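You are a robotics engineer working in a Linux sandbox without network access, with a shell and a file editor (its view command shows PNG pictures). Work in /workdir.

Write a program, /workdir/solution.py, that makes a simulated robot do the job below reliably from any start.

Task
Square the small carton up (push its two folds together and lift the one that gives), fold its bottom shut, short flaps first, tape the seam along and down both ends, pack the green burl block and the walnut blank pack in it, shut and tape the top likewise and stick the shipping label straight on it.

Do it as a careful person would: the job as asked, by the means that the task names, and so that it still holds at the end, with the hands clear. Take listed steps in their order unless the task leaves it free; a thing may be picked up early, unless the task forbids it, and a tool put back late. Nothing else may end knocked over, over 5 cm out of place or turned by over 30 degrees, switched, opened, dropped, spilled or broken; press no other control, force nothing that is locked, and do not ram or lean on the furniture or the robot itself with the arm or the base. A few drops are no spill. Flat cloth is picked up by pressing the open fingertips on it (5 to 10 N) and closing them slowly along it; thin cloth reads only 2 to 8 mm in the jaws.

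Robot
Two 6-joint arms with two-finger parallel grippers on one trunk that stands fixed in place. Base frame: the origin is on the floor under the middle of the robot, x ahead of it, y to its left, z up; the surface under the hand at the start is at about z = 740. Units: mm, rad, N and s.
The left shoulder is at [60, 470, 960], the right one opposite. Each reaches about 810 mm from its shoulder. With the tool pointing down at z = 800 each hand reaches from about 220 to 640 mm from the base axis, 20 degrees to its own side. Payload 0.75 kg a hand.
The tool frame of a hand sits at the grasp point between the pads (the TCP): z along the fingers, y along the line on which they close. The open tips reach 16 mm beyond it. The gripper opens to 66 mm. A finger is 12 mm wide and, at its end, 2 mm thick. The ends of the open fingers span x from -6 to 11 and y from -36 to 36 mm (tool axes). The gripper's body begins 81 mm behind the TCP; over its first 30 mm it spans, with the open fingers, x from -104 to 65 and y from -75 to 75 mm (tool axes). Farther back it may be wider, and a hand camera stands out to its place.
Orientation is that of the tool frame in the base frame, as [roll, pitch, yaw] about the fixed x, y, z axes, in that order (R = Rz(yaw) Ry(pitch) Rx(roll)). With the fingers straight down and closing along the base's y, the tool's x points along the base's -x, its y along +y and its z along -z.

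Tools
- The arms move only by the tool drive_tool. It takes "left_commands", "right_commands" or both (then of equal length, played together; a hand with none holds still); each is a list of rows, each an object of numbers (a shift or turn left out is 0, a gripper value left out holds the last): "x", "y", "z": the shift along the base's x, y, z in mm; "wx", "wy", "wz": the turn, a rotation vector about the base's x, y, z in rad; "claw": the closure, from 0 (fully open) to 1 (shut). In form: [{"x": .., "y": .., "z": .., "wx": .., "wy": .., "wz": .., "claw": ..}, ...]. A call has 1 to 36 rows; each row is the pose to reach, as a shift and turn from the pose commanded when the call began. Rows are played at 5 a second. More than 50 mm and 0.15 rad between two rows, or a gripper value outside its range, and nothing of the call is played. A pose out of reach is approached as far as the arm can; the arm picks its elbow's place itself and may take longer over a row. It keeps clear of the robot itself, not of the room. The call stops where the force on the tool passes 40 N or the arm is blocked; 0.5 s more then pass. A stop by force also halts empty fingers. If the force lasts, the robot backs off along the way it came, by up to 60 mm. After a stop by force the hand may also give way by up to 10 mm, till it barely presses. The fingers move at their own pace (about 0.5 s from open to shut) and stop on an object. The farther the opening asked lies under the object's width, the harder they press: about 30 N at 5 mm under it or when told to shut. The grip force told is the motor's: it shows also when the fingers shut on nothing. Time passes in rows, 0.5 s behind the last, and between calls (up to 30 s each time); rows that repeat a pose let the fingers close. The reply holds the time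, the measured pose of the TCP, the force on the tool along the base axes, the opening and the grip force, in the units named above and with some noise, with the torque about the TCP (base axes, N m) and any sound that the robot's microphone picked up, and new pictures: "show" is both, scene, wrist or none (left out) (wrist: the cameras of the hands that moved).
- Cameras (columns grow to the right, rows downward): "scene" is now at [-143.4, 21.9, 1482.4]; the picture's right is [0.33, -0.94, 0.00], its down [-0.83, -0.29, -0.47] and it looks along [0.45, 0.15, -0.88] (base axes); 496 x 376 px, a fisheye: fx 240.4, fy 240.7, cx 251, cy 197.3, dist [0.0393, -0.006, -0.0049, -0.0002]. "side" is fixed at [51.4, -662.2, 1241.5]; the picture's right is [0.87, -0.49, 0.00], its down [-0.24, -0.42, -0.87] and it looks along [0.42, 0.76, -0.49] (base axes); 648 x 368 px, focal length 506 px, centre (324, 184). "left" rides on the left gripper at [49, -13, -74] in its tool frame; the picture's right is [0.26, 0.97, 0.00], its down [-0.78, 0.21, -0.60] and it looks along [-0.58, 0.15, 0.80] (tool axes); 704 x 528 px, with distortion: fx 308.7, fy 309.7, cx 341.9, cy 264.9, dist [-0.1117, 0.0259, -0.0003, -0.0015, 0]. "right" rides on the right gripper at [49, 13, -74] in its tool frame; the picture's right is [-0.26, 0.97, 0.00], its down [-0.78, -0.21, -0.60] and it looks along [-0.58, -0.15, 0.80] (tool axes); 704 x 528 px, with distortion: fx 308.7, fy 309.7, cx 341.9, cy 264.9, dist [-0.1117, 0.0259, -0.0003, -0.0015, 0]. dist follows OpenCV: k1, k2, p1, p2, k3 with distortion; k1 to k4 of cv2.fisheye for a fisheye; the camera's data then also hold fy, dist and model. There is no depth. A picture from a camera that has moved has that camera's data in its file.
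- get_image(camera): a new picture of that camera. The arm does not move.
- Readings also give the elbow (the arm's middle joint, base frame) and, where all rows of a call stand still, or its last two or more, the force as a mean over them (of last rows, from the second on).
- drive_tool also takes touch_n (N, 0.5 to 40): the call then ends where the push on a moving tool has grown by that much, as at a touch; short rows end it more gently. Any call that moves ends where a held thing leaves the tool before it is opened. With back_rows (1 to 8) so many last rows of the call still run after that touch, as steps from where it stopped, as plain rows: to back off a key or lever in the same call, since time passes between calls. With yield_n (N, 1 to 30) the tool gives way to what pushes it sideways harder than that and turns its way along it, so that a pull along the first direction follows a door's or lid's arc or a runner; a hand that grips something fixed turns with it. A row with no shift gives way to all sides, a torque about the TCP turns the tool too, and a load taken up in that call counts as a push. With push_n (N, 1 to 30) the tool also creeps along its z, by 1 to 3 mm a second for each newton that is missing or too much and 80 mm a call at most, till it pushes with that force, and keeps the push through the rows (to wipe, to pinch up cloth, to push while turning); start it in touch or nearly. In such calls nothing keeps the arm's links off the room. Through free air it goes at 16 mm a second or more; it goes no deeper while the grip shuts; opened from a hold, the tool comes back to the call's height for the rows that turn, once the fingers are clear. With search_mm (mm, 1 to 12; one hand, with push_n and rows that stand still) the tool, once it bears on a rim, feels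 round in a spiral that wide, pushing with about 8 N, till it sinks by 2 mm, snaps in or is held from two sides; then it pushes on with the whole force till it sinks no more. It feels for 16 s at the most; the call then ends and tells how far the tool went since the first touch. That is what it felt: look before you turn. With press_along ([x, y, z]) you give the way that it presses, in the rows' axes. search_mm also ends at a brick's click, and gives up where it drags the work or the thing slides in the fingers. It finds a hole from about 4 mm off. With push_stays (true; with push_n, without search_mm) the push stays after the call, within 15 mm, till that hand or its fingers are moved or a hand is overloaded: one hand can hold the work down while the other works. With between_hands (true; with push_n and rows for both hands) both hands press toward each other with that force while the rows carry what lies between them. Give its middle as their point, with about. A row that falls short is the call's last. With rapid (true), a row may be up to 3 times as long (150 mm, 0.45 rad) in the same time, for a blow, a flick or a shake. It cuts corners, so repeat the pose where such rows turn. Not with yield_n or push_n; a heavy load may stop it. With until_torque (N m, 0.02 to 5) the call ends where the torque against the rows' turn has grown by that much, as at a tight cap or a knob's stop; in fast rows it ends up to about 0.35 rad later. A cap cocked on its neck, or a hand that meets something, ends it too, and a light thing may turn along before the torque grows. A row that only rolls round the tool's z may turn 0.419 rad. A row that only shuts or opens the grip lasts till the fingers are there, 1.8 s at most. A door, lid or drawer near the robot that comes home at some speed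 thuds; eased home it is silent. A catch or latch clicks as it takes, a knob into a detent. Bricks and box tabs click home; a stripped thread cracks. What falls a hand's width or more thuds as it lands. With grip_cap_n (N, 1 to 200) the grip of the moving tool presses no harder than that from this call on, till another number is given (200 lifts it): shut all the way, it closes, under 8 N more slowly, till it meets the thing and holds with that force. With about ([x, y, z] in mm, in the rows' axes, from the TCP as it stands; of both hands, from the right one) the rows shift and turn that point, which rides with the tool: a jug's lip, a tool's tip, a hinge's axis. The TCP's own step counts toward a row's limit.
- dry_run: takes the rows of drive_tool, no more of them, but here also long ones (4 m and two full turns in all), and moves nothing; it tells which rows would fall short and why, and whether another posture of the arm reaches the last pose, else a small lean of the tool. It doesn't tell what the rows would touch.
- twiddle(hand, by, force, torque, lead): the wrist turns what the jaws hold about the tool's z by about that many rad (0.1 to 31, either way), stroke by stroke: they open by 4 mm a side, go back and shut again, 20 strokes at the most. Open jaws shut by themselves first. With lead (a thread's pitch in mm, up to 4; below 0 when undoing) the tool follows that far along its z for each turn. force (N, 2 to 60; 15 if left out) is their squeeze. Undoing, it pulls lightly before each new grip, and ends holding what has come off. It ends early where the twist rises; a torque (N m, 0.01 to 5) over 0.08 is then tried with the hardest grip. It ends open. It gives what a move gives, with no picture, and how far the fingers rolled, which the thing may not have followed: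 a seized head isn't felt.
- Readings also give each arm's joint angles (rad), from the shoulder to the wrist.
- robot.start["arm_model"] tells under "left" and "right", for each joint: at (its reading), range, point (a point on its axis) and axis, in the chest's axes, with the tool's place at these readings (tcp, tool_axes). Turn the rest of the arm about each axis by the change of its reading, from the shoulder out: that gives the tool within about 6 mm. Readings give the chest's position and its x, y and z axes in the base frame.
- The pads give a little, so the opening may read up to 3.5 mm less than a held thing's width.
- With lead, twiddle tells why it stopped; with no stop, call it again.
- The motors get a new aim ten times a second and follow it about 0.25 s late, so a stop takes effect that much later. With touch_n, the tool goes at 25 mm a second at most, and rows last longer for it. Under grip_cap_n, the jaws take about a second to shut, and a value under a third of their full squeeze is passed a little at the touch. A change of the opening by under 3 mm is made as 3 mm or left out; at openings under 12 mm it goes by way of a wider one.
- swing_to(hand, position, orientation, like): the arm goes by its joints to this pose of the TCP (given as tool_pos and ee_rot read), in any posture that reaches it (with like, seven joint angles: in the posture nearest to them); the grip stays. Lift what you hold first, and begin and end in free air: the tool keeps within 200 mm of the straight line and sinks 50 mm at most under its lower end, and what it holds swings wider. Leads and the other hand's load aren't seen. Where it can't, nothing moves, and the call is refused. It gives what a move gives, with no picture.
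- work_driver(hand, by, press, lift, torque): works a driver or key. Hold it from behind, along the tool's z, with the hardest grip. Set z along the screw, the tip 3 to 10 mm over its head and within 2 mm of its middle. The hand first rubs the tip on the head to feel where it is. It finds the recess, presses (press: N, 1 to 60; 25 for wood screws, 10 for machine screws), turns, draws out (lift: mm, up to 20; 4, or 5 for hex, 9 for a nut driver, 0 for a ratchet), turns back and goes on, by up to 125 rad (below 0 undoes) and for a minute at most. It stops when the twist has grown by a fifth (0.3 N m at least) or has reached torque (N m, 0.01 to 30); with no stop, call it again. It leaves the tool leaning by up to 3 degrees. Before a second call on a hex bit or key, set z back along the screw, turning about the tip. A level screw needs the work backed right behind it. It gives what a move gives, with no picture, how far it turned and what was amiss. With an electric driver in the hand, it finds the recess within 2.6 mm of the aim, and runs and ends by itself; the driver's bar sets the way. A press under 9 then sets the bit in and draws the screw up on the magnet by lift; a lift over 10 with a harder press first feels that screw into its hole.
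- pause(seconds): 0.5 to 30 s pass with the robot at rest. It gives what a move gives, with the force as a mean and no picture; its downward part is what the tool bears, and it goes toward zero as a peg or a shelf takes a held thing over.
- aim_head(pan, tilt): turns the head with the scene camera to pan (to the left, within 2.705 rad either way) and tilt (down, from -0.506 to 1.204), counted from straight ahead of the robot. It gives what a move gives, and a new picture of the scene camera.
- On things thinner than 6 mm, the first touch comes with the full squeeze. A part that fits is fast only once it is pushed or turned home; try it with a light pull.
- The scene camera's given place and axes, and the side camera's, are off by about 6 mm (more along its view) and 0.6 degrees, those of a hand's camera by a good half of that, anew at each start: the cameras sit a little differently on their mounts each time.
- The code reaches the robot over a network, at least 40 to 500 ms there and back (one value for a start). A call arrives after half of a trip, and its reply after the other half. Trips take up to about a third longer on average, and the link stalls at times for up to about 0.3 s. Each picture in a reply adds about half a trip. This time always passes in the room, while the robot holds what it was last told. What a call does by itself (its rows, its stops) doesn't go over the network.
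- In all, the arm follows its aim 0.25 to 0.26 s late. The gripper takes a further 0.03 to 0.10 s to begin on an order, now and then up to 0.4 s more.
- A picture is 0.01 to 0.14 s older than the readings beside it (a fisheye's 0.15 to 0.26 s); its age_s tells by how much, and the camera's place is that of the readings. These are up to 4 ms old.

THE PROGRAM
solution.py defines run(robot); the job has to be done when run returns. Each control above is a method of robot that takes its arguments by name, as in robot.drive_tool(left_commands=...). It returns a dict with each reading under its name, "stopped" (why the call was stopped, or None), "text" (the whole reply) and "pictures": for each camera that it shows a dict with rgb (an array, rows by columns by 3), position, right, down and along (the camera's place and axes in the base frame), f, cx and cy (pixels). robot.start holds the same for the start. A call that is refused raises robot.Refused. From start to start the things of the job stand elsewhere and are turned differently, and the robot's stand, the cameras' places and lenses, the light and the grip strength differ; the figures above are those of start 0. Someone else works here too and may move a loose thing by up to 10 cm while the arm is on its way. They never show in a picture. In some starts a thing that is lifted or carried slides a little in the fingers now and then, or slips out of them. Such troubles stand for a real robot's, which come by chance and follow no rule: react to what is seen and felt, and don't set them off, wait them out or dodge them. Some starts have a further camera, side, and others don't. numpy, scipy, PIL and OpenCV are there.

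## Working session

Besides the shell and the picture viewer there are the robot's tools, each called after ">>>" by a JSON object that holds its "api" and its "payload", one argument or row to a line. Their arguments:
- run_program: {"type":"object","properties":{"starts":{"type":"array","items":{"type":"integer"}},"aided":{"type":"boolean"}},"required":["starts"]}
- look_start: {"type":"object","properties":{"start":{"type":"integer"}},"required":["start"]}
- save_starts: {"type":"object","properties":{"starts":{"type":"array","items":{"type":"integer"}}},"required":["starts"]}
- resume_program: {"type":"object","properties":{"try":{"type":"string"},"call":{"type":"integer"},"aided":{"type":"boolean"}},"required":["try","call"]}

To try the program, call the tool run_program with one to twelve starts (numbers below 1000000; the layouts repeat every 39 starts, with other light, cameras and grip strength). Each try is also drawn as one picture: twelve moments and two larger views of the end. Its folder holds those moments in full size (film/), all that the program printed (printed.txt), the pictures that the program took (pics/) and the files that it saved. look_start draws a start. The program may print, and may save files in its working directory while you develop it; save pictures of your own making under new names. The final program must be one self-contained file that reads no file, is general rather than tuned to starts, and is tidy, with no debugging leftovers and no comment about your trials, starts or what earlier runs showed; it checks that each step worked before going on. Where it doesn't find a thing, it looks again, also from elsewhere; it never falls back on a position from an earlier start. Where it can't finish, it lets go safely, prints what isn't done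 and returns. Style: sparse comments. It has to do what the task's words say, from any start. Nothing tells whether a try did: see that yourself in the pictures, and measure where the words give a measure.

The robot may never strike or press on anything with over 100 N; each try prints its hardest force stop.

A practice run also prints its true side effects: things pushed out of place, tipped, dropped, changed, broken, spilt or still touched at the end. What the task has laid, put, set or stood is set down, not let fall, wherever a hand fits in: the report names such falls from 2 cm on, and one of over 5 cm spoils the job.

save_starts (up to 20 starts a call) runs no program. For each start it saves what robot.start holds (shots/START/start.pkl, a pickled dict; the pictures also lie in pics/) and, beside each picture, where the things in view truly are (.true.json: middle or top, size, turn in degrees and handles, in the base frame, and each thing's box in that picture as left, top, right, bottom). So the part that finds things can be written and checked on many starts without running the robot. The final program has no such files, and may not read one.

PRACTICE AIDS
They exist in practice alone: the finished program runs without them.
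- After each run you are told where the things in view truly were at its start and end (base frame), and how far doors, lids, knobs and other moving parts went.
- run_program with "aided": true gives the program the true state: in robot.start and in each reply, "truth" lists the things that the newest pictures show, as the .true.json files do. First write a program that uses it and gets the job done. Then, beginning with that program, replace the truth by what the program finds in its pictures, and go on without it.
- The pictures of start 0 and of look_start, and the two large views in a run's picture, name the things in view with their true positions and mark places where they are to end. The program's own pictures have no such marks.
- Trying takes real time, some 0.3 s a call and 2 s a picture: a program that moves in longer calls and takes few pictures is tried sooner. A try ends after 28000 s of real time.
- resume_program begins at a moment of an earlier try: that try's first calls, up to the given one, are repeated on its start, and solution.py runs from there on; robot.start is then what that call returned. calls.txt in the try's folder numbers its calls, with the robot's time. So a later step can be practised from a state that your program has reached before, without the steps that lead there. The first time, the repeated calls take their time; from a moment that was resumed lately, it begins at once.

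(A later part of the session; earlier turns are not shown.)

View /workdir/v/a.png

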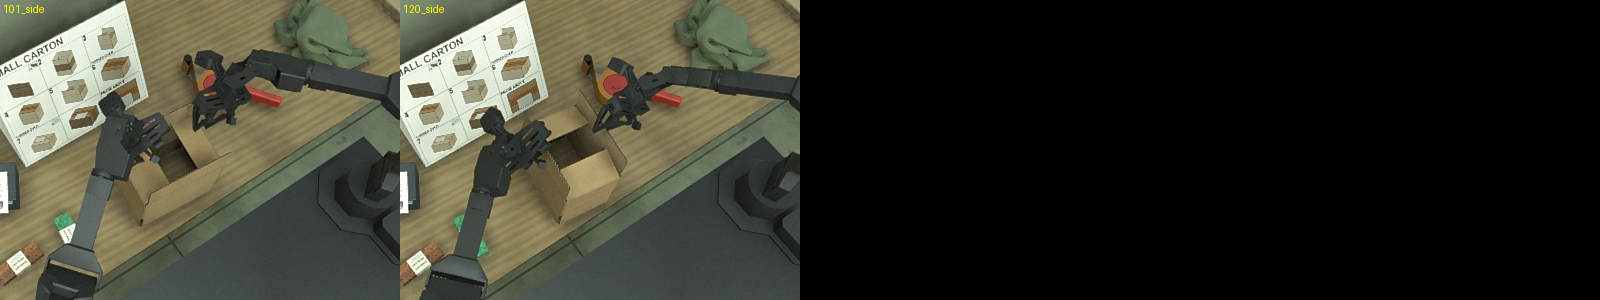

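```bash
cd /workdir; ls; ls src ex; wc -l src/*
```

```text
__pycache__
an1.py
an2.py
an3.py
cal_free.pkl
cal_load.pkl
ex
k1.py
last.sh
lg.py
lib.py
mk.sh
mont.py
p.sh
pics
runs
shots
solution.py
src
start0
t1.py
tab.py
tab2.py
v
ex:
drag.py
e1.py
e2.py
e3.py
e4.py
e5.py
e6.py
e7.py
e8.py
e9.py
erect0.py
f1.py
f2.py
f3.py
f4.py
f5.py
f6.py
f7.py
f8.py
g1.py
g2.py
g3.py
gunlib.py
h1.py
h2.py
h3.py
h4.py
h5.py
h6.py
h7.py
h8.py

src:
a_core.py
b_robot.py
c_carton.py
dev.py
e_moves.py
  203 src/a_core.py
  170 src/b_robot.py
   26 src/c_carton.py
  130 src/dev.py
  218 src/e_moves.py
  747 total
```

```bash
cd /workdir; cat src/a_core.py src/b_robot.py
```

```text
import math

import cv2
import numpy as np
from scipy import ndimage
from scipy.optimize import least_squares
from scipy.spatial.transform import Rotation

X, Y, Z = np.eye(3)
DOWN = np.diag([-1.0, 1.0, -1.0])


class Failed(Exception):
    pass


def vec(*a):
    return np.array(a, float)


def unit(v):
    return np.asarray(v, float) / np.linalg.norm(v)


def rot(axis, deg):
    return Rotation.from_rotvec(unit(axis) * math.radians(deg)).as_matrix()


def rotvec(R):
    return Rotation.from_matrix(R).as_rotvec()


def from_rotvec(w):
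    return Rotation.from_rotvec(w).as_matrix()


def pose(p=(0, 0, 0), R=np.eye(3)):
    T = np.eye(4)
    T[:3, :3], T[:3, 3] = R, p
    return T


def inv(T):
    return pose(-T[:3, :3].T @ T[:3, 3], T[:3, :3].T)


def apply(T, p):
    return np.asarray(p, float) @ T[:3, :3].T + T[:3, 3]


def shifted(T, d):
    return pose(T[:3, 3] + d, T[:3, :3])


def blend(A, B, s):
    w = rotvec(B[:3, :3] @ A[:3, :3].T)
    return pose(A[:3, 3] + s * (B[:3, 3] - A[:3, 3]), from_rotvec(s * w) @ A[:3, :3])


def gap(A, B):
    return np.linalg.norm(B[:3, 3] - A[:3, 3]), np.linalg.norm(rotvec(B[:3, :3] @ A[:3, :3].T))


def aim(z, x):
    """Tool axes with the fingers along z and the camera's side as near to x as can be."""
    z = unit(z)
    y = unit(np.cross(z, x))
    return np.column_stack([np.cross(y, z), y, z])


def ry(a):
    c, s = math.cos(a), math.sin(a)
    return np.array([[c, 0, s], [0, 1, 0], [-s, 0, c]])


def rz(a):
    c, s = math.cos(a), math.sin(a)
    return np.array([[c, -s, 0], [s, c, 0], [0, 0, 1]])


UPPER, CRANK, FORE, HAND = 305.9, 0.196, 300.0, 199.8
Q_LOW = vec(-3.05, -1.81, 0.035, -3.05, -1.83, -3.05)
Q_HIGH = vec(3.05, 1.22, 3.10, 3.05, 2.19, 3.05)
SIGN = {"left": -1, "right": 1}


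def shoulder(side):
    return vec(60, -470 * SIGN[side], 960)


def forward(side, q, joints=False):
    s = SIGN[side]
    R = rz(s * q[0])
    elbow = shoulder(side) + R @ ry(q[1] + CRANK) @ Z * UPPER
    R = R @ ry(q[1] + q[2])
    wrist = elbow + R[:, 2] * FORE
    R = R @ rz(s * q[3]) @ ry(q[4]) @ rz(s * q[5])
    T = pose(wrist + R[:, 2] * HAND, R)
    return (T, elbow, wrist) if joints else T


def inverse(side, T):
    """The joint sets, elbow up, that put the tool at T, whatever the joints' ranges."""
    s = SIGN[side]
    w = T[:3, 3] - T[:3, 2] * HAND - shoulder(side)
    c = (w @ w - UPPER ** 2 - FORE ** 2) / (2 * UPPER * FORE)
    if abs(c) >= 1:
        return []
    bend = math.acos(c)
    waist = math.atan2(w[1], w[0])
    q1 = math.atan2(math.hypot(w[0], w[1]), w[2]) - math.atan2(FORE * math.sin(bend), UPPER + FORE * c) - CRANK
    q2 = bend + CRANK
    M = (rz(waist) @ ry(q1 + q2)).T @ T[:3, :3]
    out = []
    for k in (1, -1):
        q3 = math.atan2(k * M[1, 2], k * M[0, 2])
        q5 = math.atan2(k * M[2, 1], -k * M[2, 0])
        out.append(vec(s * waist, q1, q2, s * q3, k * math.acos(np.clip(M[2, 2], -1, 1)), s * q5))
    return out


def nearest(side, T, q):
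    """The joints that follow on from q when the tool goes to T."""
    sets = inverse(side, T)
    for p in sets:
        p[[3, 5]] = q[[3, 5]] + (p[[3, 5]] - q[[3, 5]] + math.pi) % (2 * math.pi) - math.pi
    return min(sets, key=lambda p: np.abs(p - q).sum()) if sets else None


def margin(q):
    return min((q - Q_LOW).min(), (Q_HIGH - q).min(), q[2] - CRANK - 0.15)


def ease(side, poses):
    """How far from the joints' ends and from a straight wrist a path stays at best, and the joints to begin it with."""
    fine = poses[:1]
    for A, B in zip(poses, poses[1:]):
        n = math.ceil(max(gap(A, B)[0] / 40, gap(A, B)[1] / 0.15, 1))
        fine += [blend(A, B, (k + 1) / n) for k in range(n)]
    best = (-9.0, None)
    for start in inverse(side, poses[0]):
        q, worst = start, 0.3
        for T in fine:
            new = nearest(side, T, q)
            if new is None:
                return -9.0, None
            worst, q = min(worst, margin(new), 0.8 - np.abs(new - q).max()), new
        best = max(best, (worst - 0.02 * abs(start[3]), start), key=lambda b: b[0])
    return best


def posture(side, *poses):
    score, q = ease(side, list(poses))
    if score < -0.08:
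        raise Failed(f"the {side} hand can't reach {poses[-1][:3, 3].round()}")
    return q


class Camera:
    def __init__(self, picture, T=None):
        self.rgb = picture["rgb"]
        self.T = pose(picture["position"], np.column_stack([picture[k] for k in ("right", "down", "along")]))
        u, _, vt = np.linalg.svd(self.T[:3, :3])
        self.T[:3, :3] = u @ vt
        if T is not None:
            self.T = T
        self.K = np.array([[picture["f"], 0, picture["cx"]], [0, picture.get("fy", picture["f"]), picture["cy"]], [0, 0, 1.0]])
        self.fisheye = picture.get("model") == "fisheye"
        self.dist = np.array(picture.get("dist", np.zeros(5)), float)

    def pixels(self, p):
        """Pixels of points given in the camera's own frame."""
        z = np.maximum(p[..., 2], 1e-3)
        x, y = p[..., 0] / z, p[..., 1] / z
        r2 = x * x + y * y
        d = self.dist
        if self.fisheye:
            r = np.sqrt(r2) + 1e-9
            t = np.arctan(r)
            k = t * (1 + d[0] * t ** 2 + d[1] * t ** 4 + d[2] * t ** 6 + d[3] * t ** 8) / r
            u, v = x * k, y * k
        else:
            m = np.minimum(r2, 3.0)
            k = 1 + d[0] * m + d[1] * m ** 2 + d[4] * m ** 3
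            u = x * k + 2 * d[2] * x * y + d[3] * (m + 2 * np.minimum(x * x, 3))
            v = y * k + d[2] * (m + 2 * np.minimum(y * y, 3)) + 2 * d[3] * x * y
        return np.stack([self.K[0, 0] * u + self.K[0, 2], self.K[1, 1] * v + self.K[1, 2]], -1)

    def project(self, p):
        return self.pixels(apply(inv(self.T), p))

    def rays(self, px):
        px = np.asarray(px, float).reshape(-1, 1, 2)
        if self.fisheye:
            n = cv2.fisheye.undistortPoints(px, self.K, self.dist)
        else:
            n = cv2.undistortPointsIter(px, self.K, self.dist, None, None, (cv2.TERM_CRITERIA_COUNT, 20, 0))
        d = np.column_stack([n.reshape(-1, 2), np.ones(len(px))]) @ self.T[:3, :3].T
        return d / np.linalg.norm(d, axis=1, keepdims=True)

    def on_plane(self, px, point, normal=Z):
        d, o = self.rays(px), self.T[:3, 3]
        return o + d * (((point - o) @ normal) / (d @ normal))[:, None]


STIFFNESS = vec(90, 207, 225, 75, 140, 18)
SAG = vec(0, 10, 10.5, 0, 0, 0) / 1000
PLAY = vec(4.5, 6.5, 7, 5, 3.5, 4) / 1000
NO_FORCE = np.zeros(3)


def row(base, T, claw):
    d = T[:3, 3] - base[:3, 3]
    w = rotvec(T[:3, :3] @ base[:3, :3].T)
    out = dict(zip(("x", "y", "z", "wx", "wy", "wz"), map(float, (*d, *w))))
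    if claw is not None:
        out["claw"] = float(claw)
    return out


def along_path(poses, p):
    """The pose on a path that lies nearest to the point p."""
    best = []
    for A, B in zip(poses, poses[1:]):
        d = B[:3, 3] - A[:3, 3]
        best.append(blend(A, B, np.clip((p - A[:3, 3]) @ d / max(d @ d, 1e-9), 0, 1)))
    return min(best, key=lambda T: np.linalg.norm(T[:3, 3] - p))


class Arm:
    """goal is where the tool is meant to be; cmd is what the soft joints are told so that it gets there."""

    def __init__(self, rig, side):
        self.rig, self.side = rig, side
        self.cmd = self.goal = self.read
        self.effort, self.weight, self.trend = NO_FORCE, 0.0, np.zeros(6)

    @property
    def read(self):
        r = self.rig.last
        return pose(r[self.side + "_tool_pos"], Rotation.from_euler("xyz", r[self.side + "_ee_rot"]).as_matrix())

    @property
    def q(self):
        return np.delete(np.array(self.rig.last[self.side + "_joint angles"], float), 2)

    @property
    def opening(self):
        return self.rig.last[self.side + "_finger_gap"]

    @property
    def force(self):
        return np.array(self.rig.last[self.side + "_contact_force"], float)

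    def command(self, q, effort, trend):
        load = effort + Z * self.weight
        p = forward(self.side, q)[:3, 3]
        torque = vec(*((forward(self.side, q + d)[:3, 3] - p) @ load * 10 for d in np.eye(6) * 1e-4)) if load.any() else 0
        return forward(self.side, q - SAG + PLAY * trend + torque / STIFFNESS)

    def gave_up(self, cmd):
        """After lagging far behind, the robot drops its command; the motors' force tells whether it has."""
        felt = self.command(self.q, -self.force - Z * self.weight, 0)[:3, 3] - forward(self.side, self.q - SAG)[:3, 3]
        told = cmd[:3, 3] - self.read[:3, 3]
        return math.hypot(*told[:2]) > 18 and felt[:2] @ told[:2] < 0.35 * told[:2] @ told[:2]

    def commands(self, steps):
        q, out = nearest(self.side, self.goal, self.q), []
        q = self.q if q is None else q
        for T, effort in steps:
            new = nearest(self.side, T, q)
            if new is None or margin(new) < -0.05:
                raise Failed(f"the {self.side} hand can't reach {T[:3, 3].round()}")
            self.trend, q = np.clip(self.trend + (new - q) / 0.004, -1, 1), new
            out.append(self.command(q, effort, self.trend))
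        return out


class Rig:
    def __init__(self, robot):
        self.robot, self.last = robot, robot.start
        self.left, self.right = Arm(self, "left"), Arm(self, "right")

    def call(self, name, **args):
        reply = getattr(self.robot, name)(**args)
        if "left_tool_pos" in reply:
            self.last = reply
        return reply

    def play(self, commands, gaps, **options):
        """Send lists of commanded poses of equal length; returns why it was stopped, or None."""
        arms = list(commands)
        rows = {a: [] for a in arms}
        for i in range(len(commands[arms[0]])):
            at = {a: rows[a][-1] if rows[a] else a.cmd for a in arms}
            n = max(1, *(math.ceil(max(d / 49, w / 0.147)) for d, w in (gap(at[a], commands[a][i]) for a in arms)))
            for a in arms:
                rows[a] += [blend(at[a], commands[a][i], (k + 1) / n) for k in range(n)]
        total = len(rows[arms[0]])
        size = math.ceil(total / math.ceil(total / 36))
        claws = {a: 1 - g / 66 for a, g in gaps.items() if g is not None}
        for i in range(0, total, size):
            lists = {a.side + "_commands": [row(a.cmd, T, claws.get(a)) for T in rows[a][i:i + size]] for a in arms}
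            reply = self.call("drive_tool", **lists, **options)
            stop = reply["stopped"] or ""
            for a in arms:
                played = [a.cmd] + rows[a][i:i + size]
                if "row's line" in stop:
                    a.cmd = along_path(played, a.read[:3, 3])
                elif stop or any(key.startswith(a.side + " hand") and "reach" in key for key in reply):
                    a.cmd = a.read
                else:
                    a.cmd = a.read if a.gave_up(played[-1]) else played[-1]
            if stop:
                return stop

    def drive(self, paths, gaps={}, efforts={}, speed=150.0, spin=0.6, hold=0, **options):
        """Take the tools through lists of poses while they exert forces (one for all poses, or one for each)."""
        arms = list(paths)
        steps = {a: [] for a in arms}
        at = {a: (a.goal, a.effort) for a in arms}
        for i in range(len(paths[arms[0]])):
            to = {a: (paths[a][i], np.broadcast_to(efforts.get(a, NO_FORCE), (len(paths[a]), 3))[i]) for a in arms}
            n = 1
            for a in arms:
                d, w = gap(at[a][0], to[a][0])
                ramp = np.linalg.norm(to[a][1] - at[a][1]) / 4
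                n = max(n, math.ceil(max(d / min(speed / 5, 40), w / min(spin / 5, 0.125), ramp) - 1e-6))
            for a in arms:
                steps[a] += [(blend(at[a][0], to[a][0], s), at[a][1] + s * (to[a][1] - at[a][1])) for s in np.arange(1, n + 1) / n]
            at = to
        commands = {a: a.commands(steps[a] + steps[a][-1:] * hold) for a in arms}
        stop = self.play(commands, gaps, **options)
        for a in arms:
            a.goal, a.effort = (a.read, NO_FORCE) if stop else at[a]
        return stop

    def push(self, paths, gaps={}, efforts={}, **options):
        """Like drive, for fingers that only push: losing touch is no reason to stop."""
        for _ in range(4):
            stop = self.drive(paths, gaps, efforts, **options)
            if not stop or "left the tool" not in stop:
                return stop
            paths = {a: p[-1:] for a, p in paths.items()}
            efforts = {a: np.reshape(f, (-1, 3))[-1] for a, f in efforts.items()}

    def go(self, arm, *poses, opening=None, effort=NO_FORCE, **options):
        return self.drive({arm: list(poses) or [arm.goal]}, {arm: opening}, {arm: effort}, **options)

    def travel(self, targets, gaps={}, speed=200.0):
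        """Go by the joints to poses in free air, each in the plainest posture or in a given one."""
        paths = {}
        for a, T in targets.items():
            start = nearest(a.side, a.goal, a.q)
            end = T if np.ndim(T) == 1 else posture(a.side, T)
            paths[a] = [forward(a.side, start + s * (end - start)) for s in np.linspace(0, 1, 9)[1:]]
        return self.drive(paths, gaps, speed=speed)

    def swing(self, arm, T, like=None):
        q = nearest(arm.side, T, arm.q if like is None else like)
        if q is None:
            raise Failed(f"the {arm.side} hand can't reach {T[:3, 3].round()}")
        arm.trend = np.clip((q - arm.q) / 0.004, -1, 1)
        cmd = arm.command(q, NO_FORCE, arm.trend)
        reply = self.call("swing_to", hand=arm.side, position=[float(a) for a in cmd[:3, 3]],
                          orientation=[float(a) for a in Rotation.from_matrix(cmd[:3, :3]).as_euler("xyz")],
                          like=[float(a) for a in np.insert(q, 2, 0)])
        arm.cmd, arm.goal = (arm.read, arm.read) if reply["stopped"] else (cmd, T)
        arm.effort = NO_FORCE
        return reply["stopped"]

    def picture(self, name):
        return self.robot.get_image(camera=name)["pictures"][name]
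```

```bash
cd /workdir; cat src/c_carton.py src/e_moves.py src/dev.py ex/gunlib.py ex/h8.py
```

```text
TABLE = 740.0
LONG, SHORT, DEEP, FLAP, CARD = 220.0, 150.0, 101.0, 76.0, 3.6
LYING = np.array([[0, 0, 1], [1, 0, 0], [0, 1, 0.0]])


def panels(angle=90.0, upper=(0, 0, 0, 0), lower=(0, 0, 0, 0)):
    """Pose and half sizes of the walls, the upper and the lower flaps, each four in the order -y, +x, +y, -x.

    The carton's frame has x along the seam and z along the tube; a panel's z points outward."""
    a = math.radians(angle)
    d = vec(-math.cos(a), math.sin(a), 0) * SHORT / 2
    corners = [-X * LONG / 2 - d, X * LONG / 2 - d, X * LONG / 2 + d, -X * LONG / 2 + d]
    walls, flaps = [], {1: [], -1: []}
    for i in range(4):
        p, q = corners[i], corners[(i + 1) % 4]
        along, half = unit(q - p), np.linalg.norm(q - p) / 2
        out, reach = np.cross(along, Z), DEEP / 2 - CARD * (i % 2)
        walls.append((pose((p + q) / 2 + out * CARD / 2, np.column_stack([along, Z, out])), vec(half, reach, CARD / 2)))
        for s, bends in ((1, upper), (-1, lower)):
            b = math.radians(bends[i])
            up, face = s * Z * math.cos(b) - out * math.sin(b), out * math.cos(b) + s * Z * math.sin(b)
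            middle = (p + q) / 2 + s * Z * reach + up * FLAP / 2 + face * CARD / 2
            flaps[s].append((pose(middle, np.column_stack([np.cross(up, face), up, face])), vec(half - 3, FLAP / 2, CARD / 2)))
    return walls + flaps[1] + flaps[-1]


def tilted(side, tilt, turn=0):
    """Fingers leaning in from the arm's own side. Turn 0 closes along y, 90 has the camera outside, -90 inside."""
    s = SIGN[side]
    return rot(X, s * tilt) @ rot(Z, s * turn) @ DOWN


def tip(p, R, offset=(0, 0, 16)):
    return pose(np.asarray(p, float) - R @ np.asarray(offset, float), R)


def drag(rig, C, D):
    """Slide the flat carton from the pose C to D under both hands."""
    L, R = rig.left, rig.right
    spots = {L: tip((0, 40, 10), tilted("left", 30, -90)), R: tip((0, -170, 12), tilted("right", 20, 90))}
    rig.travel({a: shifted(C @ T, Z * 120) for a, T in spots.items()}, {L: 40, R: 40})
    rig.drive({a: [shifted(C @ T, Z * 12)] for a, T in spots.items()})
    rig.push({a: [C @ T] for a, T in spots.items()}, efforts={L: -7 * Z, R: -7 * Z}, speed=40)
    way = [blend(C, D, s) for s in np.linspace(0, 1, 6)[1:]]
    pull = unit(D[:3, 3] - C[:3, 3] + 1e-6) * 4
    rig.push({a: [W @ T for W in way] for a, T in spots.items()}, efforts={L: pull - 7 * Z, R: pull - 7 * Z}, speed=80, spin=0.4)
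    rig.push({a: [shifted(D @ T, Z * 70)] for a, T in spots.items()})


def fold_at(deg):
    """The right fold in the flat carton's frame when the walls stand at deg, and the way from it to the left fold."""
    a = math.radians(deg)
    p = vec(0, -LONG / 2 - SHORT * math.cos(a), CARD + SHORT * math.sin(a))
    return p, unit(vec(0, LONG / 2, CARD) - p)


def crack_open(rig, C, effort=30):
    """Push the folds together and lift the right one. Returns the left hand's poses as a stop, or None if it slipped."""
    L, R = rig.left, rig.right
    ey, edges = C[:3, 1], {L: vec(3.5, 0, 16), R: vec(-3.5, 0, 16)}

    def left(y, z, tilt=26):
        return C @ tip((0, y, z), tilted("left", tilt, -90), edges[L])

    def right(y, z, tilt=17):
        return C @ tip((0, y, z), tilted("right", tilt, 90), edges[R])

    def places():
        return [apply(inv(C), apply(a.read, edges[a])) for a in (L, R)]

    rig.travel({L: left(122, 90), R: right(-277, 90)}, {L: 40, R: 40})
    rig.drive({L: [left(122, 12)], R: [right(-277, 12)]})
    for a in (L, R):
        rig.go(a, shifted(a.goal, -25 * Z), touch_n=4)
    rig.push({L: [L.goal], R: [R.goal]}, efforts={L: -12 * Z, R: -4 * Z})
    l, r = places()
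    rig.push({R: [right(-240, r[2])]}, efforts={R: 4 * ey - 3 * Z}, speed=30)
    l[1], r[1] = (p[1] for p in places())
    rig.push({L: [left(*l[1:])], R: [right(*r[1:])]}, efforts={L: -effort * ey - 14 * Z, R: effort * ey - 3 * Z}, speed=25)
    state(rig, 'pressed')
    if L.force @ ey < 10 or R.force @ ey > -10:
        return None
    angles = [8, 14, 22, 32, 42, 50]
    forces = [effort, effort, 24, 20, 18, 18]
    start = fold_at(2)[0]
    arc = {t: right(*(r + fold_at(t)[0] - start)[1:], 17 - 0.3 * t) for t in angles}
    rig.push({L: [left(*l[1:])] * 6, R: list(arc.values())},
             efforts={L: [-f * ey - 12 * Z for f in forces], R: [f * C[:3, :3] @ fold_at(t)[1] for t, f in zip(angles, forces)]}, speed=45)
    snap(rig, 'arc', ('scene',))
    rig.push({L: [left(*l[1:])] * 3, R: [arc[32], arc[22], arc[14]]}, efforts={L: [-f * ey - 10 * Z for f in (10, 6, 3)], R: [f * ey for f in (10, 6, 0)]}, speed=80)
    rig.push({L: [left(*l[1:], 37)], R: [shifted(arc[14], -35 * ey)]}, efforts={L: -10 * Z})
    return left(*l[1:], 37), l[1] - LONG / 2


def fork(C, deg, width=40, back=0):
    """The right hand with a finger on either side of the raised fold."""
    tilt = np.interp(deg, (95, 140), (40, 22))
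    t, a = math.radians(tilt), math.radians(max(deg, 90 - tilt))
    upper = fold_at(deg)[0] + vec(0, width * (math.cos(t) + math.sin(t) / math.tan(a)) - 3, CARD)
    return C @ tip(upper, tilted("right", tilt), (0, width / 2, 16 + back))


def raise_walls(rig, C, stop):
    L, R = rig.left, rig.right
    ey = C[:3, 1]
    rig.go(R, shifted(R.goal, 40 * Z))
    rig.travel({R: shifted(fork(C, 17, back=55), -10 * ey)}, {R: 40})
    rig.go(R, shifted(fork(C, 17), -10 * ey), speed=60)
    snap(rig, 'forked', ('scene',))
    angles = [17, 22, 30, 45, 60, 75, 90]
    forces = [6, 12, 13, 14, 14, 13, 12]
    rig.push({L: [stop] * 7, R: [fork(C, t) for t in angles]},
             efforts={L: [-0.6 * f * ey - 12 * Z for f in forces], R: [f * C[:3, :3] @ fold_at(t)[1] for t, f in zip(angles, forces)]}, speed=70)
    snap(rig, 'up', ('scene',))
    rig.push({R: [fork(C, 93)]}, efforts={R: 7 * ey - 20 * Z}, speed=40)
    snap(rig, 'down', ('scene',))
    rig.push({L: [stop, shifted(stop, 25 * ey + 6 * Z), shifted(stop, 50 * ey + 70 * Z), shifted(stop, 190 * ey + 170 * Z)]})
    snap(rig, 'left out', ('scene',))


def overbend(rig, C, angle):
    R, ey = rig.right, C[:3, 1]
    angles = np.linspace(100, angle, 5)
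    rig.push({R: [fork(C, t) for t in angles]}, efforts={R: [5 * ey - np.interp(t, (100, 120), (18, 12)) * Z for t in angles]}, speed=60, hold=3)
    snap(rig, 'over', ('scene',))
    rig.push({R: [fork(C, t) for t in np.linspace(angle, 80, 6)[1:]] + [fork(C, 80, back=60)]}, speed=80)


def tumble(rig, start, end, width, top, sense=1, low=0, squeeze=16):
    """Squeeze the carton between both hands and tip it over by a quarter turn about y.

    start and end are level frames midway between the fingertips; low tells at which of them the hands lie flat."""
    L, R = rig.left, rig.right
    way = []
    for s in np.linspace(0, 1, 7):
        way.append(blend(start, end, s) @ pose(R=rot(Y, 90 * (s - low) * sense)))
    way = way[:1] + [shifted(W, (top - W[2, 3]) * Z) for W in way] + [shifted(way[-1], -3 * Z)]
    paths, inward = {}, {}
    for a in (L, R):
        hand = tip((0, -SIGN[a.side] * width / 2, 0), tilted(a.side, 80, 90))
        paths[a], inward[a] = [W @ hand for W in way], np.array([SIGN[a.side] * W[:3, 1] for W in way])
    rig.travel({a: posture(a.side, shifted(p[0], -50 * inward[a][0] + 110 * Z), *p) for a, p in paths.items()}, {L: 50, R: 50})
    rig.drive({a: [shifted(p[0], -25 * inward[a][0])] for a, p in paths.items()})
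    rig.push({a: p[:1] for a, p in paths.items()}, speed=50)
    rig.push({a: p[:1] for a, p in paths.items()}, efforts={a: squeeze * f[0] for a, f in inward.items()})
    snap(rig, 'squeezed', ('scene',))
    rig.push({a: p[1:5] for a, p in paths.items()}, efforts={a: squeeze * f[1:5] for a, f in inward.items()}, speed=120)
    snap(rig, 'half', ('scene',))
    rig.push({a: p[5:-1] for a, p in paths.items()}, efforts={a: squeeze * f[5:-1] for a, f in inward.items()}, speed=120)
    snap(rig, 'turned', ('scene', 'side'))
    rig.push({a: p[-1:] for a, p in paths.items()}, efforts={a: squeeze * f[-1] for a, f in inward.items()}, speed=50)
    snap(rig, 'set', ('scene',))
    rig.push({a: [a.goal, shifted(a.goal, -25 * f[-1]), shifted(a.goal, -70 * f[-1] + 110 * Z)] for a, f in inward.items()})


def leaning(toward, tilt, camera=-X):
    """Tool axes with the wrist leaning by tilt toward a level direction."""
    return aim(-(Z * math.cos(math.radians(tilt)) + unit(toward) * math.sin(math.radians(tilt))), camera)


def easiest(side, *choices):
    return max(choices, key=lambda path: ease(side, path)[0])


def on_flap(B, out, deg, r, off=0.0):
    """A point on the outer face of the flap of the wall that looks out (a base axis), when it is folded in by deg."""
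    out = B[:3, :3].T @ out
    long = abs(out[1]) > abs(out[0])
    out = np.sign(out[int(long)]) * (Y if long else X)
    b = math.radians(deg)
    hinge = out * (SHORT if long else LONG) / 2 - Z * (0 if long else CARD)
    up, face = Z * math.cos(b) - out * math.sin(b), out * math.cos(b) + Z * math.sin(b)
    return apply(B, hinge + up * r + face * CARD + out * off)


def squared(B):
    """The carton's level axes, taken so that they lie nearest to the base's."""
    return rot(Z, (math.degrees(math.atan2(B[1, 0], B[0, 0])) + 45) % 90 - 45)


def swivel(rig, A, B, flare=0):
    """Turn the standing carton from A to B by the long flap on its -y side. The frames lie level with the hinges."""
    R = rig.right
    way = [A] + [shifted(blend(A, B, s), 6 * Z) for s in np.linspace(0, 1, 7)] + [B]
    hinge = pose((0, -SHORT / 2 - CARD / 2, 0), rot(X, flare))
    grips = [hinge @ pose(52 * Z, rot(Z, turn) @ DOWN) for turn in (0, 180)]
    path = easiest("right", *([A @ G @ pose(-60 * Z)] + [W @ G for W in way] + [B @ G @ pose(-60 * Z)] for G in grips))
    rig.travel({R: posture("right", *path)}, {R: 60})
    rig.go(R, path[1], speed=100)
    rig.go(R, opening=0, hold=5, grip_cap_n=20)
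    snap(rig, 'gripped', ('scene',))
    rig.go(R, *path[2:-1], speed=100)
    rig.go(R, opening=50, hold=3)
    rig.go(R, path[-1])


def flap_paths(rig, B, steps, width, pad=1, shift=0):
    """Both hands' ways for pushing the flaps to the left and right with the outer (1) or the inner (-1) finger's pad.

    A step holds the flap's angle, the radius of the touch, a distance off the flap and the tool's tilt."""
    paths = {}
    for a in (rig.left, rig.right):
        s, axes = SIGN[a.side], squared(B)
        paths[a] = [tip(on_flap(B, -s * Y, *step[:3]) + axes @ X * shift, axes @ tilted(a.side, step[3]), (0, -s * pad * width / 2, 16)) for step in steps]
    return paths


def spread_flaps(rig, B):
    steps = [(0, 115, -16, 25), (0, 56, -16, 25)] + [(5 - t, 56, 0, 25 + t / 10) for t in (10, 30, 55, 80, 100)] + [(-55, 60, 0, 32), (-30, 125, 0, 30)]
    paths = flap_paths(rig, B, steps, 44, -1)
    rig.travel({a: posture(a.side, *p) for a, p in paths.items()}, {a: 44 for a in paths})
    rig.push({a: p[1:-2] for a, p in paths.items()}, speed=80, hold=3)
    snap(rig, 'spread', ('scene',))
    rig.push({a: p[-2:] for a, p in paths.items()})


def fold_short_flaps(rig, B):
    steps = ((0, 110, 15, 24), (0, 56, 15, 24), (0, 56, 0, 24), (25, 56, 0, 24), (50, 54, 0, 24), (75, 50, 0, 24),
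             (100, 46, 0, 24), (120, 44, 0, 20), (142, 44, 0, 16), (100, 46, 0, 24), (20, 90, 0, 24))
    paths = flap_paths(rig, B, steps, 36, shift=8)
    rig.travel({a: posture(a.side, *p) for a, p in paths.items()}, {a: 36 for a in paths})
    rig.push({a: p[1:5] for a, p in paths.items()}, speed=80)
    snap(rig, 'short50', ('scene',))
    rig.push({a: p[5:7] for a, p in paths.items()}, speed=80)
    snap(rig, 'short100', ('scene',))
    rig.push({a: p[7:9] for a, p in paths.items()}, speed=80, hold=3)
    snap(rig, 'short140', ('scene', 'side'))
    rig.push({a: p[9:] for a, p in paths.items()})


def fold_long_flaps(rig, B):
    L, R = rig.left, rig.right
    steps = ((0, 110, 15, 28), (0, 56, 15, 28), (0, 56, 0, 28), (25, 56, 0, 30), (50, 52, 0, 36), (72, 46, 0, 42), (92, 40, 0, 44))
    paths = flap_paths(rig, B, steps, 30)
    rig.travel({a: posture(a.side, *p) for a, p in paths.items()}, {a: 30 for a in paths})
    rig.push({a: p[1:5] for a, p in paths.items()}, speed=80)
    snap(rig, 'long50', ('scene',))
    rig.push({a: p[5:] for a, p in paths.items()}, speed=80)
    rig.push({a: p[-1:] for a, p in paths.items()}, efforts={a: -8 * Z for a in paths}, hold=2)
    snap(rig, 'long90', ('scene', 'side'))
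    rig.push({L: [paths[L][4], paths[L][3], shifted(paths[L][3], 40 * Z)]})
    snap(rig, 'left off', ('scene',))

import pickle, json
np.set_printoptions(precision=1, suppress=True, linewidth=200)
LOG = []
import builtins
_OUT = []
def print(*a):
    _OUT.append(' '.join(str(x) for x in a))
SEEN = {}
def tstr(r):
    out = []
    for t in r.get('truth', []):
        n = t['name']
        if n.startswith('small carton ') and 'now' in t:
            if t['now'] not in (0, 178): out.append('%s=%.1f' % (''.join(w[0] for w in n.split()[2:]) if 'back' not in n else 'K' + ''.join(w[0] for w in n.split()[3:]), t['now']))
        elif n in ('small carton', 'red tape gun', 'shipping label') or 'tape' in n:
            if n != 'small carton' and SEEN.get(n) == (t['centre'], t['yaw'], t['tilt']): continue
            SEEN[n] = (t['centre'], t['yaw'], t['tilt'])
            out.append('%s%s y%d t%d;' % (n.split()[-1], [int(a) for a in t['centre']], t['yaw'], t['tilt']))
    return ' '.join(sorted(out))
class Spy:
    def __init__(self, robot):
        self.r, self.start, self.Refused, self.n = robot, robot.start, robot.Refused, 0
        self.truth = {t['name']: t for t in robot.start.get('truth', [])}
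        self.fresh = robot.start
        self.last = robot.start
    def __getattr__(self, name):
        f = getattr(self.r, name)
        def g(**a):
            r = f(**a)
            self.n += 1
            self.fresh = r
            if 'left_tool_pos' in r: self.last = r
            for t in r.get('truth', []): self.truth[t['name']] = t
            LOG.append(dict(n=self.n, name=name, args=a, reply={k: v for k, v in r.items() if k != 'pictures'},
                            pics={c: {k: v for k, v in p.items() if k != 'rgb'} for c, p in r.get('pictures', {}).items()}))
            if r.get('stopped'): print('  [%d] STOPPED %s' % (self.n, r['stopped'][:95]))
            for k in r:
                if 'sound' in k or 'heard' in k or 'short' in k: print('  [%d] %s: %s' % (self.n, k, r[k]))
            return r
        return g
def state(rig, tag=''):
    s = '[%d t=%.0f] %s' % (rig.robot.n, rig.last['time_s'], tag)
    for a in (rig.left, rig.right):
        s += ' | %s p%s e%s F%s g%.0f' % (a.side[0].upper(), a.read[:3, 3].round().astype(int), (a.read[:3, 3] - a.goal[:3, 3]).round().astype(int), a.force.round().astype(int), a.opening)
    print(s)
def snap(rig, tag='', cams=('side',)):
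    try:
        seen(rig, tag, cams)
    except Exception:
        print('      ', tstr(rig.robot.fresh))
def run(robot):
    rig = Rig(Spy(robot))
    try:
        experiment(rig)
    except Exception:
        import traceback
        print(traceback.format_exc()[-700:])
    finally:
        open('out.txt', 'w').write('\n'.join(_OUT) + '\n')
        pickle.dump(LOG, open('log.pkl', 'wb'))

CAM0 = {'right': pose([49, 13, -74], np.column_stack([[-0.26, 0.97, 0], [-0.78, -0.21, -0.60], [-0.58, -0.15, 0.80]])),
       'left': pose([49, -13, -74], np.column_stack([[0.26, 0.97, 0], [-0.78, 0.21, -0.60], [-0.58, 0.15, 0.80]]))}
for _T in CAM0.values():
    _u, _, _vt = np.linalg.svd(_T[:3, :3]); _T[:3, :3] = _u @ _vt
def dev_view(side, target, d, dist, up=None, off=22):
    """tool pose so that the camera looks at target from direction d (target above the fingers in the picture)"""
    d = unit(d)
    best = None
    for roll in ([0] if up is not None else range(0, 360, 15)):
        C = pose(np.array(target) + d * dist, aim(-d, np.cross(up if up is not None else Z + 0.01 * X, d)) @ rot(Z, roll) @ rot(X, -off))
        T = C @ inv(CAM0[side])
        for q in inverse(side, T)[:1]:
            low = min(apply(T, [[x, y, z] for x in (-104, 65) for y in (-75, 75) for z in (-81, -111)] + [[0, 36, 16], [0, -36, 16]])[:, 2])
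            sc = min(margin(q), 0.3) - 0.1 * abs(q[3]) - 0.03 * abs(q[5]) + min(low - 800, 0) / 100
            if best is None or sc > best[0]: best = (sc, T, q, low)
    return best
def flat_frame(rig):
    t = rig.robot.truth['small carton']
    return pose([t['centre'][0], t['centre'][1], 740], rot(Z, t['yaw'] + 90))
def theta(rig):
    rig.picture('scene')
    for t in rig.robot.fresh.get('truth', []):
        if t['name'] == 'small carton left wall': return t['now']
        if t['name'] == 'small carton back wall': return 180 - t['now']
    return -1
def sync(rig, arm, d=(0, 0, 0)):
    rig.swing(arm, shifted(arm.read, d), like=arm.q)
def gun_frame(rig):
    t = rig.robot.truth['red tape gun']
    return pose([t['centre'][0], t['centre'][1], 740], rot(Z, t['yaw']))
def gun(rig, cams=('right', 'scene', 'side')):
    for cam in cams:
        rig.picture(cam)
        for t in rig.robot.fresh.get('truth', []):
            if t['name'] == 'red tape gun':
                return 'gun(%s) c%s yaw%d tilt%d h%s z%s' % (cam, np.array(t['centre']).astype(int), t['yaw'], t['tilt'], np.array(t['handles'][0]).astype(int), np.array(t['foot_top_z']).astype(int))
    return 'gun unseen'
NAMES = ['front', 'left', 'back', 'right']
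def true_box(rig, cams=('scene',), show=True):
    """pose of the carton (z to its top), wall angle, flap angles from the truth"""
    seen = {}
    for c in cams:
        rig.picture(c)
        seen.update({t['name']: t for t in rig.robot.fresh.get('truth', [])})
    T = rig.robot.truth
    get = lambda n, d=0: T['small carton ' + n]['now'] if 'small carton ' + n in T else d
    ang = next((seen['small carton %s wall' % n]['now'] if n != 'back' else 180 - seen['small carton back wall']['now'] for n in NAMES[1:] if 'small carton %s wall' % n in seen), get('left wall', 90))
    up, lo = [get(n + ' top flap') for n in NAMES], [get(n + ' bottom flap') for n in NAMES]
    names = ['small carton'] + ['small carton %s wall' % n for n in NAMES[1:]] + ['small carton %s %s flap' % (n, e) for e in ('top', 'bottom') for n in NAMES]
    pairs = [(P[0][:3, 3], seen[n]['centre']) for n, P in zip(names, panels(ang, up, lo)) if n in seen]
    A, B = (np.array(a, float) for a in zip(*pairs))
    Rm = Rotation.align_vectors(B - B.mean(0), A - A.mean(0))[0].as_matrix()
    F = pose(B.mean(0) - Rm @ A.mean(0), Rm)
    if show:
        f = lambda e: ' '.join('%.0f' % seen[n]['now'] if n in seen else '-' for n in ['small carton %s %s flap' % (k, e) for k in NAMES])
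        print('      box', F[:3, 3].round().astype(int), 'x', (Rm[:, 0] * 100).round().astype(int), 'z', (Rm[:, 2] * 100).round().astype(int), 'ang %.1f' % ang, 'bot', f('bottom'), 'top', f('top'), 'n%d res %.1f' % (len(A), np.abs(apply(F, A) - B).max()))
    return F, ang
def level(F):
    """the level frame at F's origin whose x is the nearest to the base's x among F's horizontal axes"""
    best = max((s * F[:3, i] for i in range(3) for s in (1, -1)), key=lambda v: v[0])
    return pose(F[:3, 3], rot(Z, math.degrees(math.atan2(best[1], best[0]))))
def seen(rig, tag='', cams=('scene',)):
    state(rig, tag)
    return true_box(rig, cams)
def rim(F, near=X):
    """level frame at the upper hinges, x along the seam"""
    x = F[:3, 0] * np.sign(F[:3, 0] @ near)
    return pose(F[:3, 3] + Z * DEEP / 2, rot(Z, math.degrees(math.atan2(x[1], x[0]))))
ROLLER = vec(141.5, -50.5, 29)
GRIP = pose(vec(-42, -17, 33), DOWN)
def gunpose(p, lean, travel=-X):
    v = -unit(travel); u = -Z; w = np.cross(u, v)
    R = rot(w, -lean) @ np.column_stack([u, v, w])
    return pose(p - R @ ROLLER, R) @ GRIP
def pick_gun(rig, over=(480, -520)):
    R = rig.right
    rig.swing(R, pose([*over, 930], DOWN))
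    print(gun(rig))
    T = gun_frame(rig) @ GRIP
    rig.go(R, shifted(T, 100 * Z), shifted(T, 50 * Z), T, opening=50)
    rig.go(R, opening=0, hold=4)
    R.weight = 4.5
    rig.go(R, shifted(T, 40 * Z), speed=60)
    rig.go(R, shifted(T, 240 * Z))
def watch(rig, target, d, dist, off=20):
    b = dev_view('left', target, d, dist, off=off)
    rig.swing(rig.left, b[1], like=b[2])
def experiment(rig):
    L, R = rig.left, rig.right
    sync(rig, L); sync(rig, R)
    rig.go(L, shifted(L.goal, 60 * Y + 90 * Z))
    rig.go(R, shifted(R.goal, -20 * Y + 90 * Z))
    F, ang = seen(rig, 'stood')
    fold_short_flaps(rig, rim(F, Y))
    F, ang = seen(rig, 'shorts', ('scene', 'side'))
    rig.go(L, shifted(L.goal, 160 * Y + 20 * Z))
    rig.go(R, shifted(R.goal, 40 * Z))
    A = rim(F, -Y)
    swivel(rig, A, pose((350, -120, A[2, 3])))
    F, ang = seen(rig, 'yawed')
    fold_long_flaps(rig, rim(F))
```

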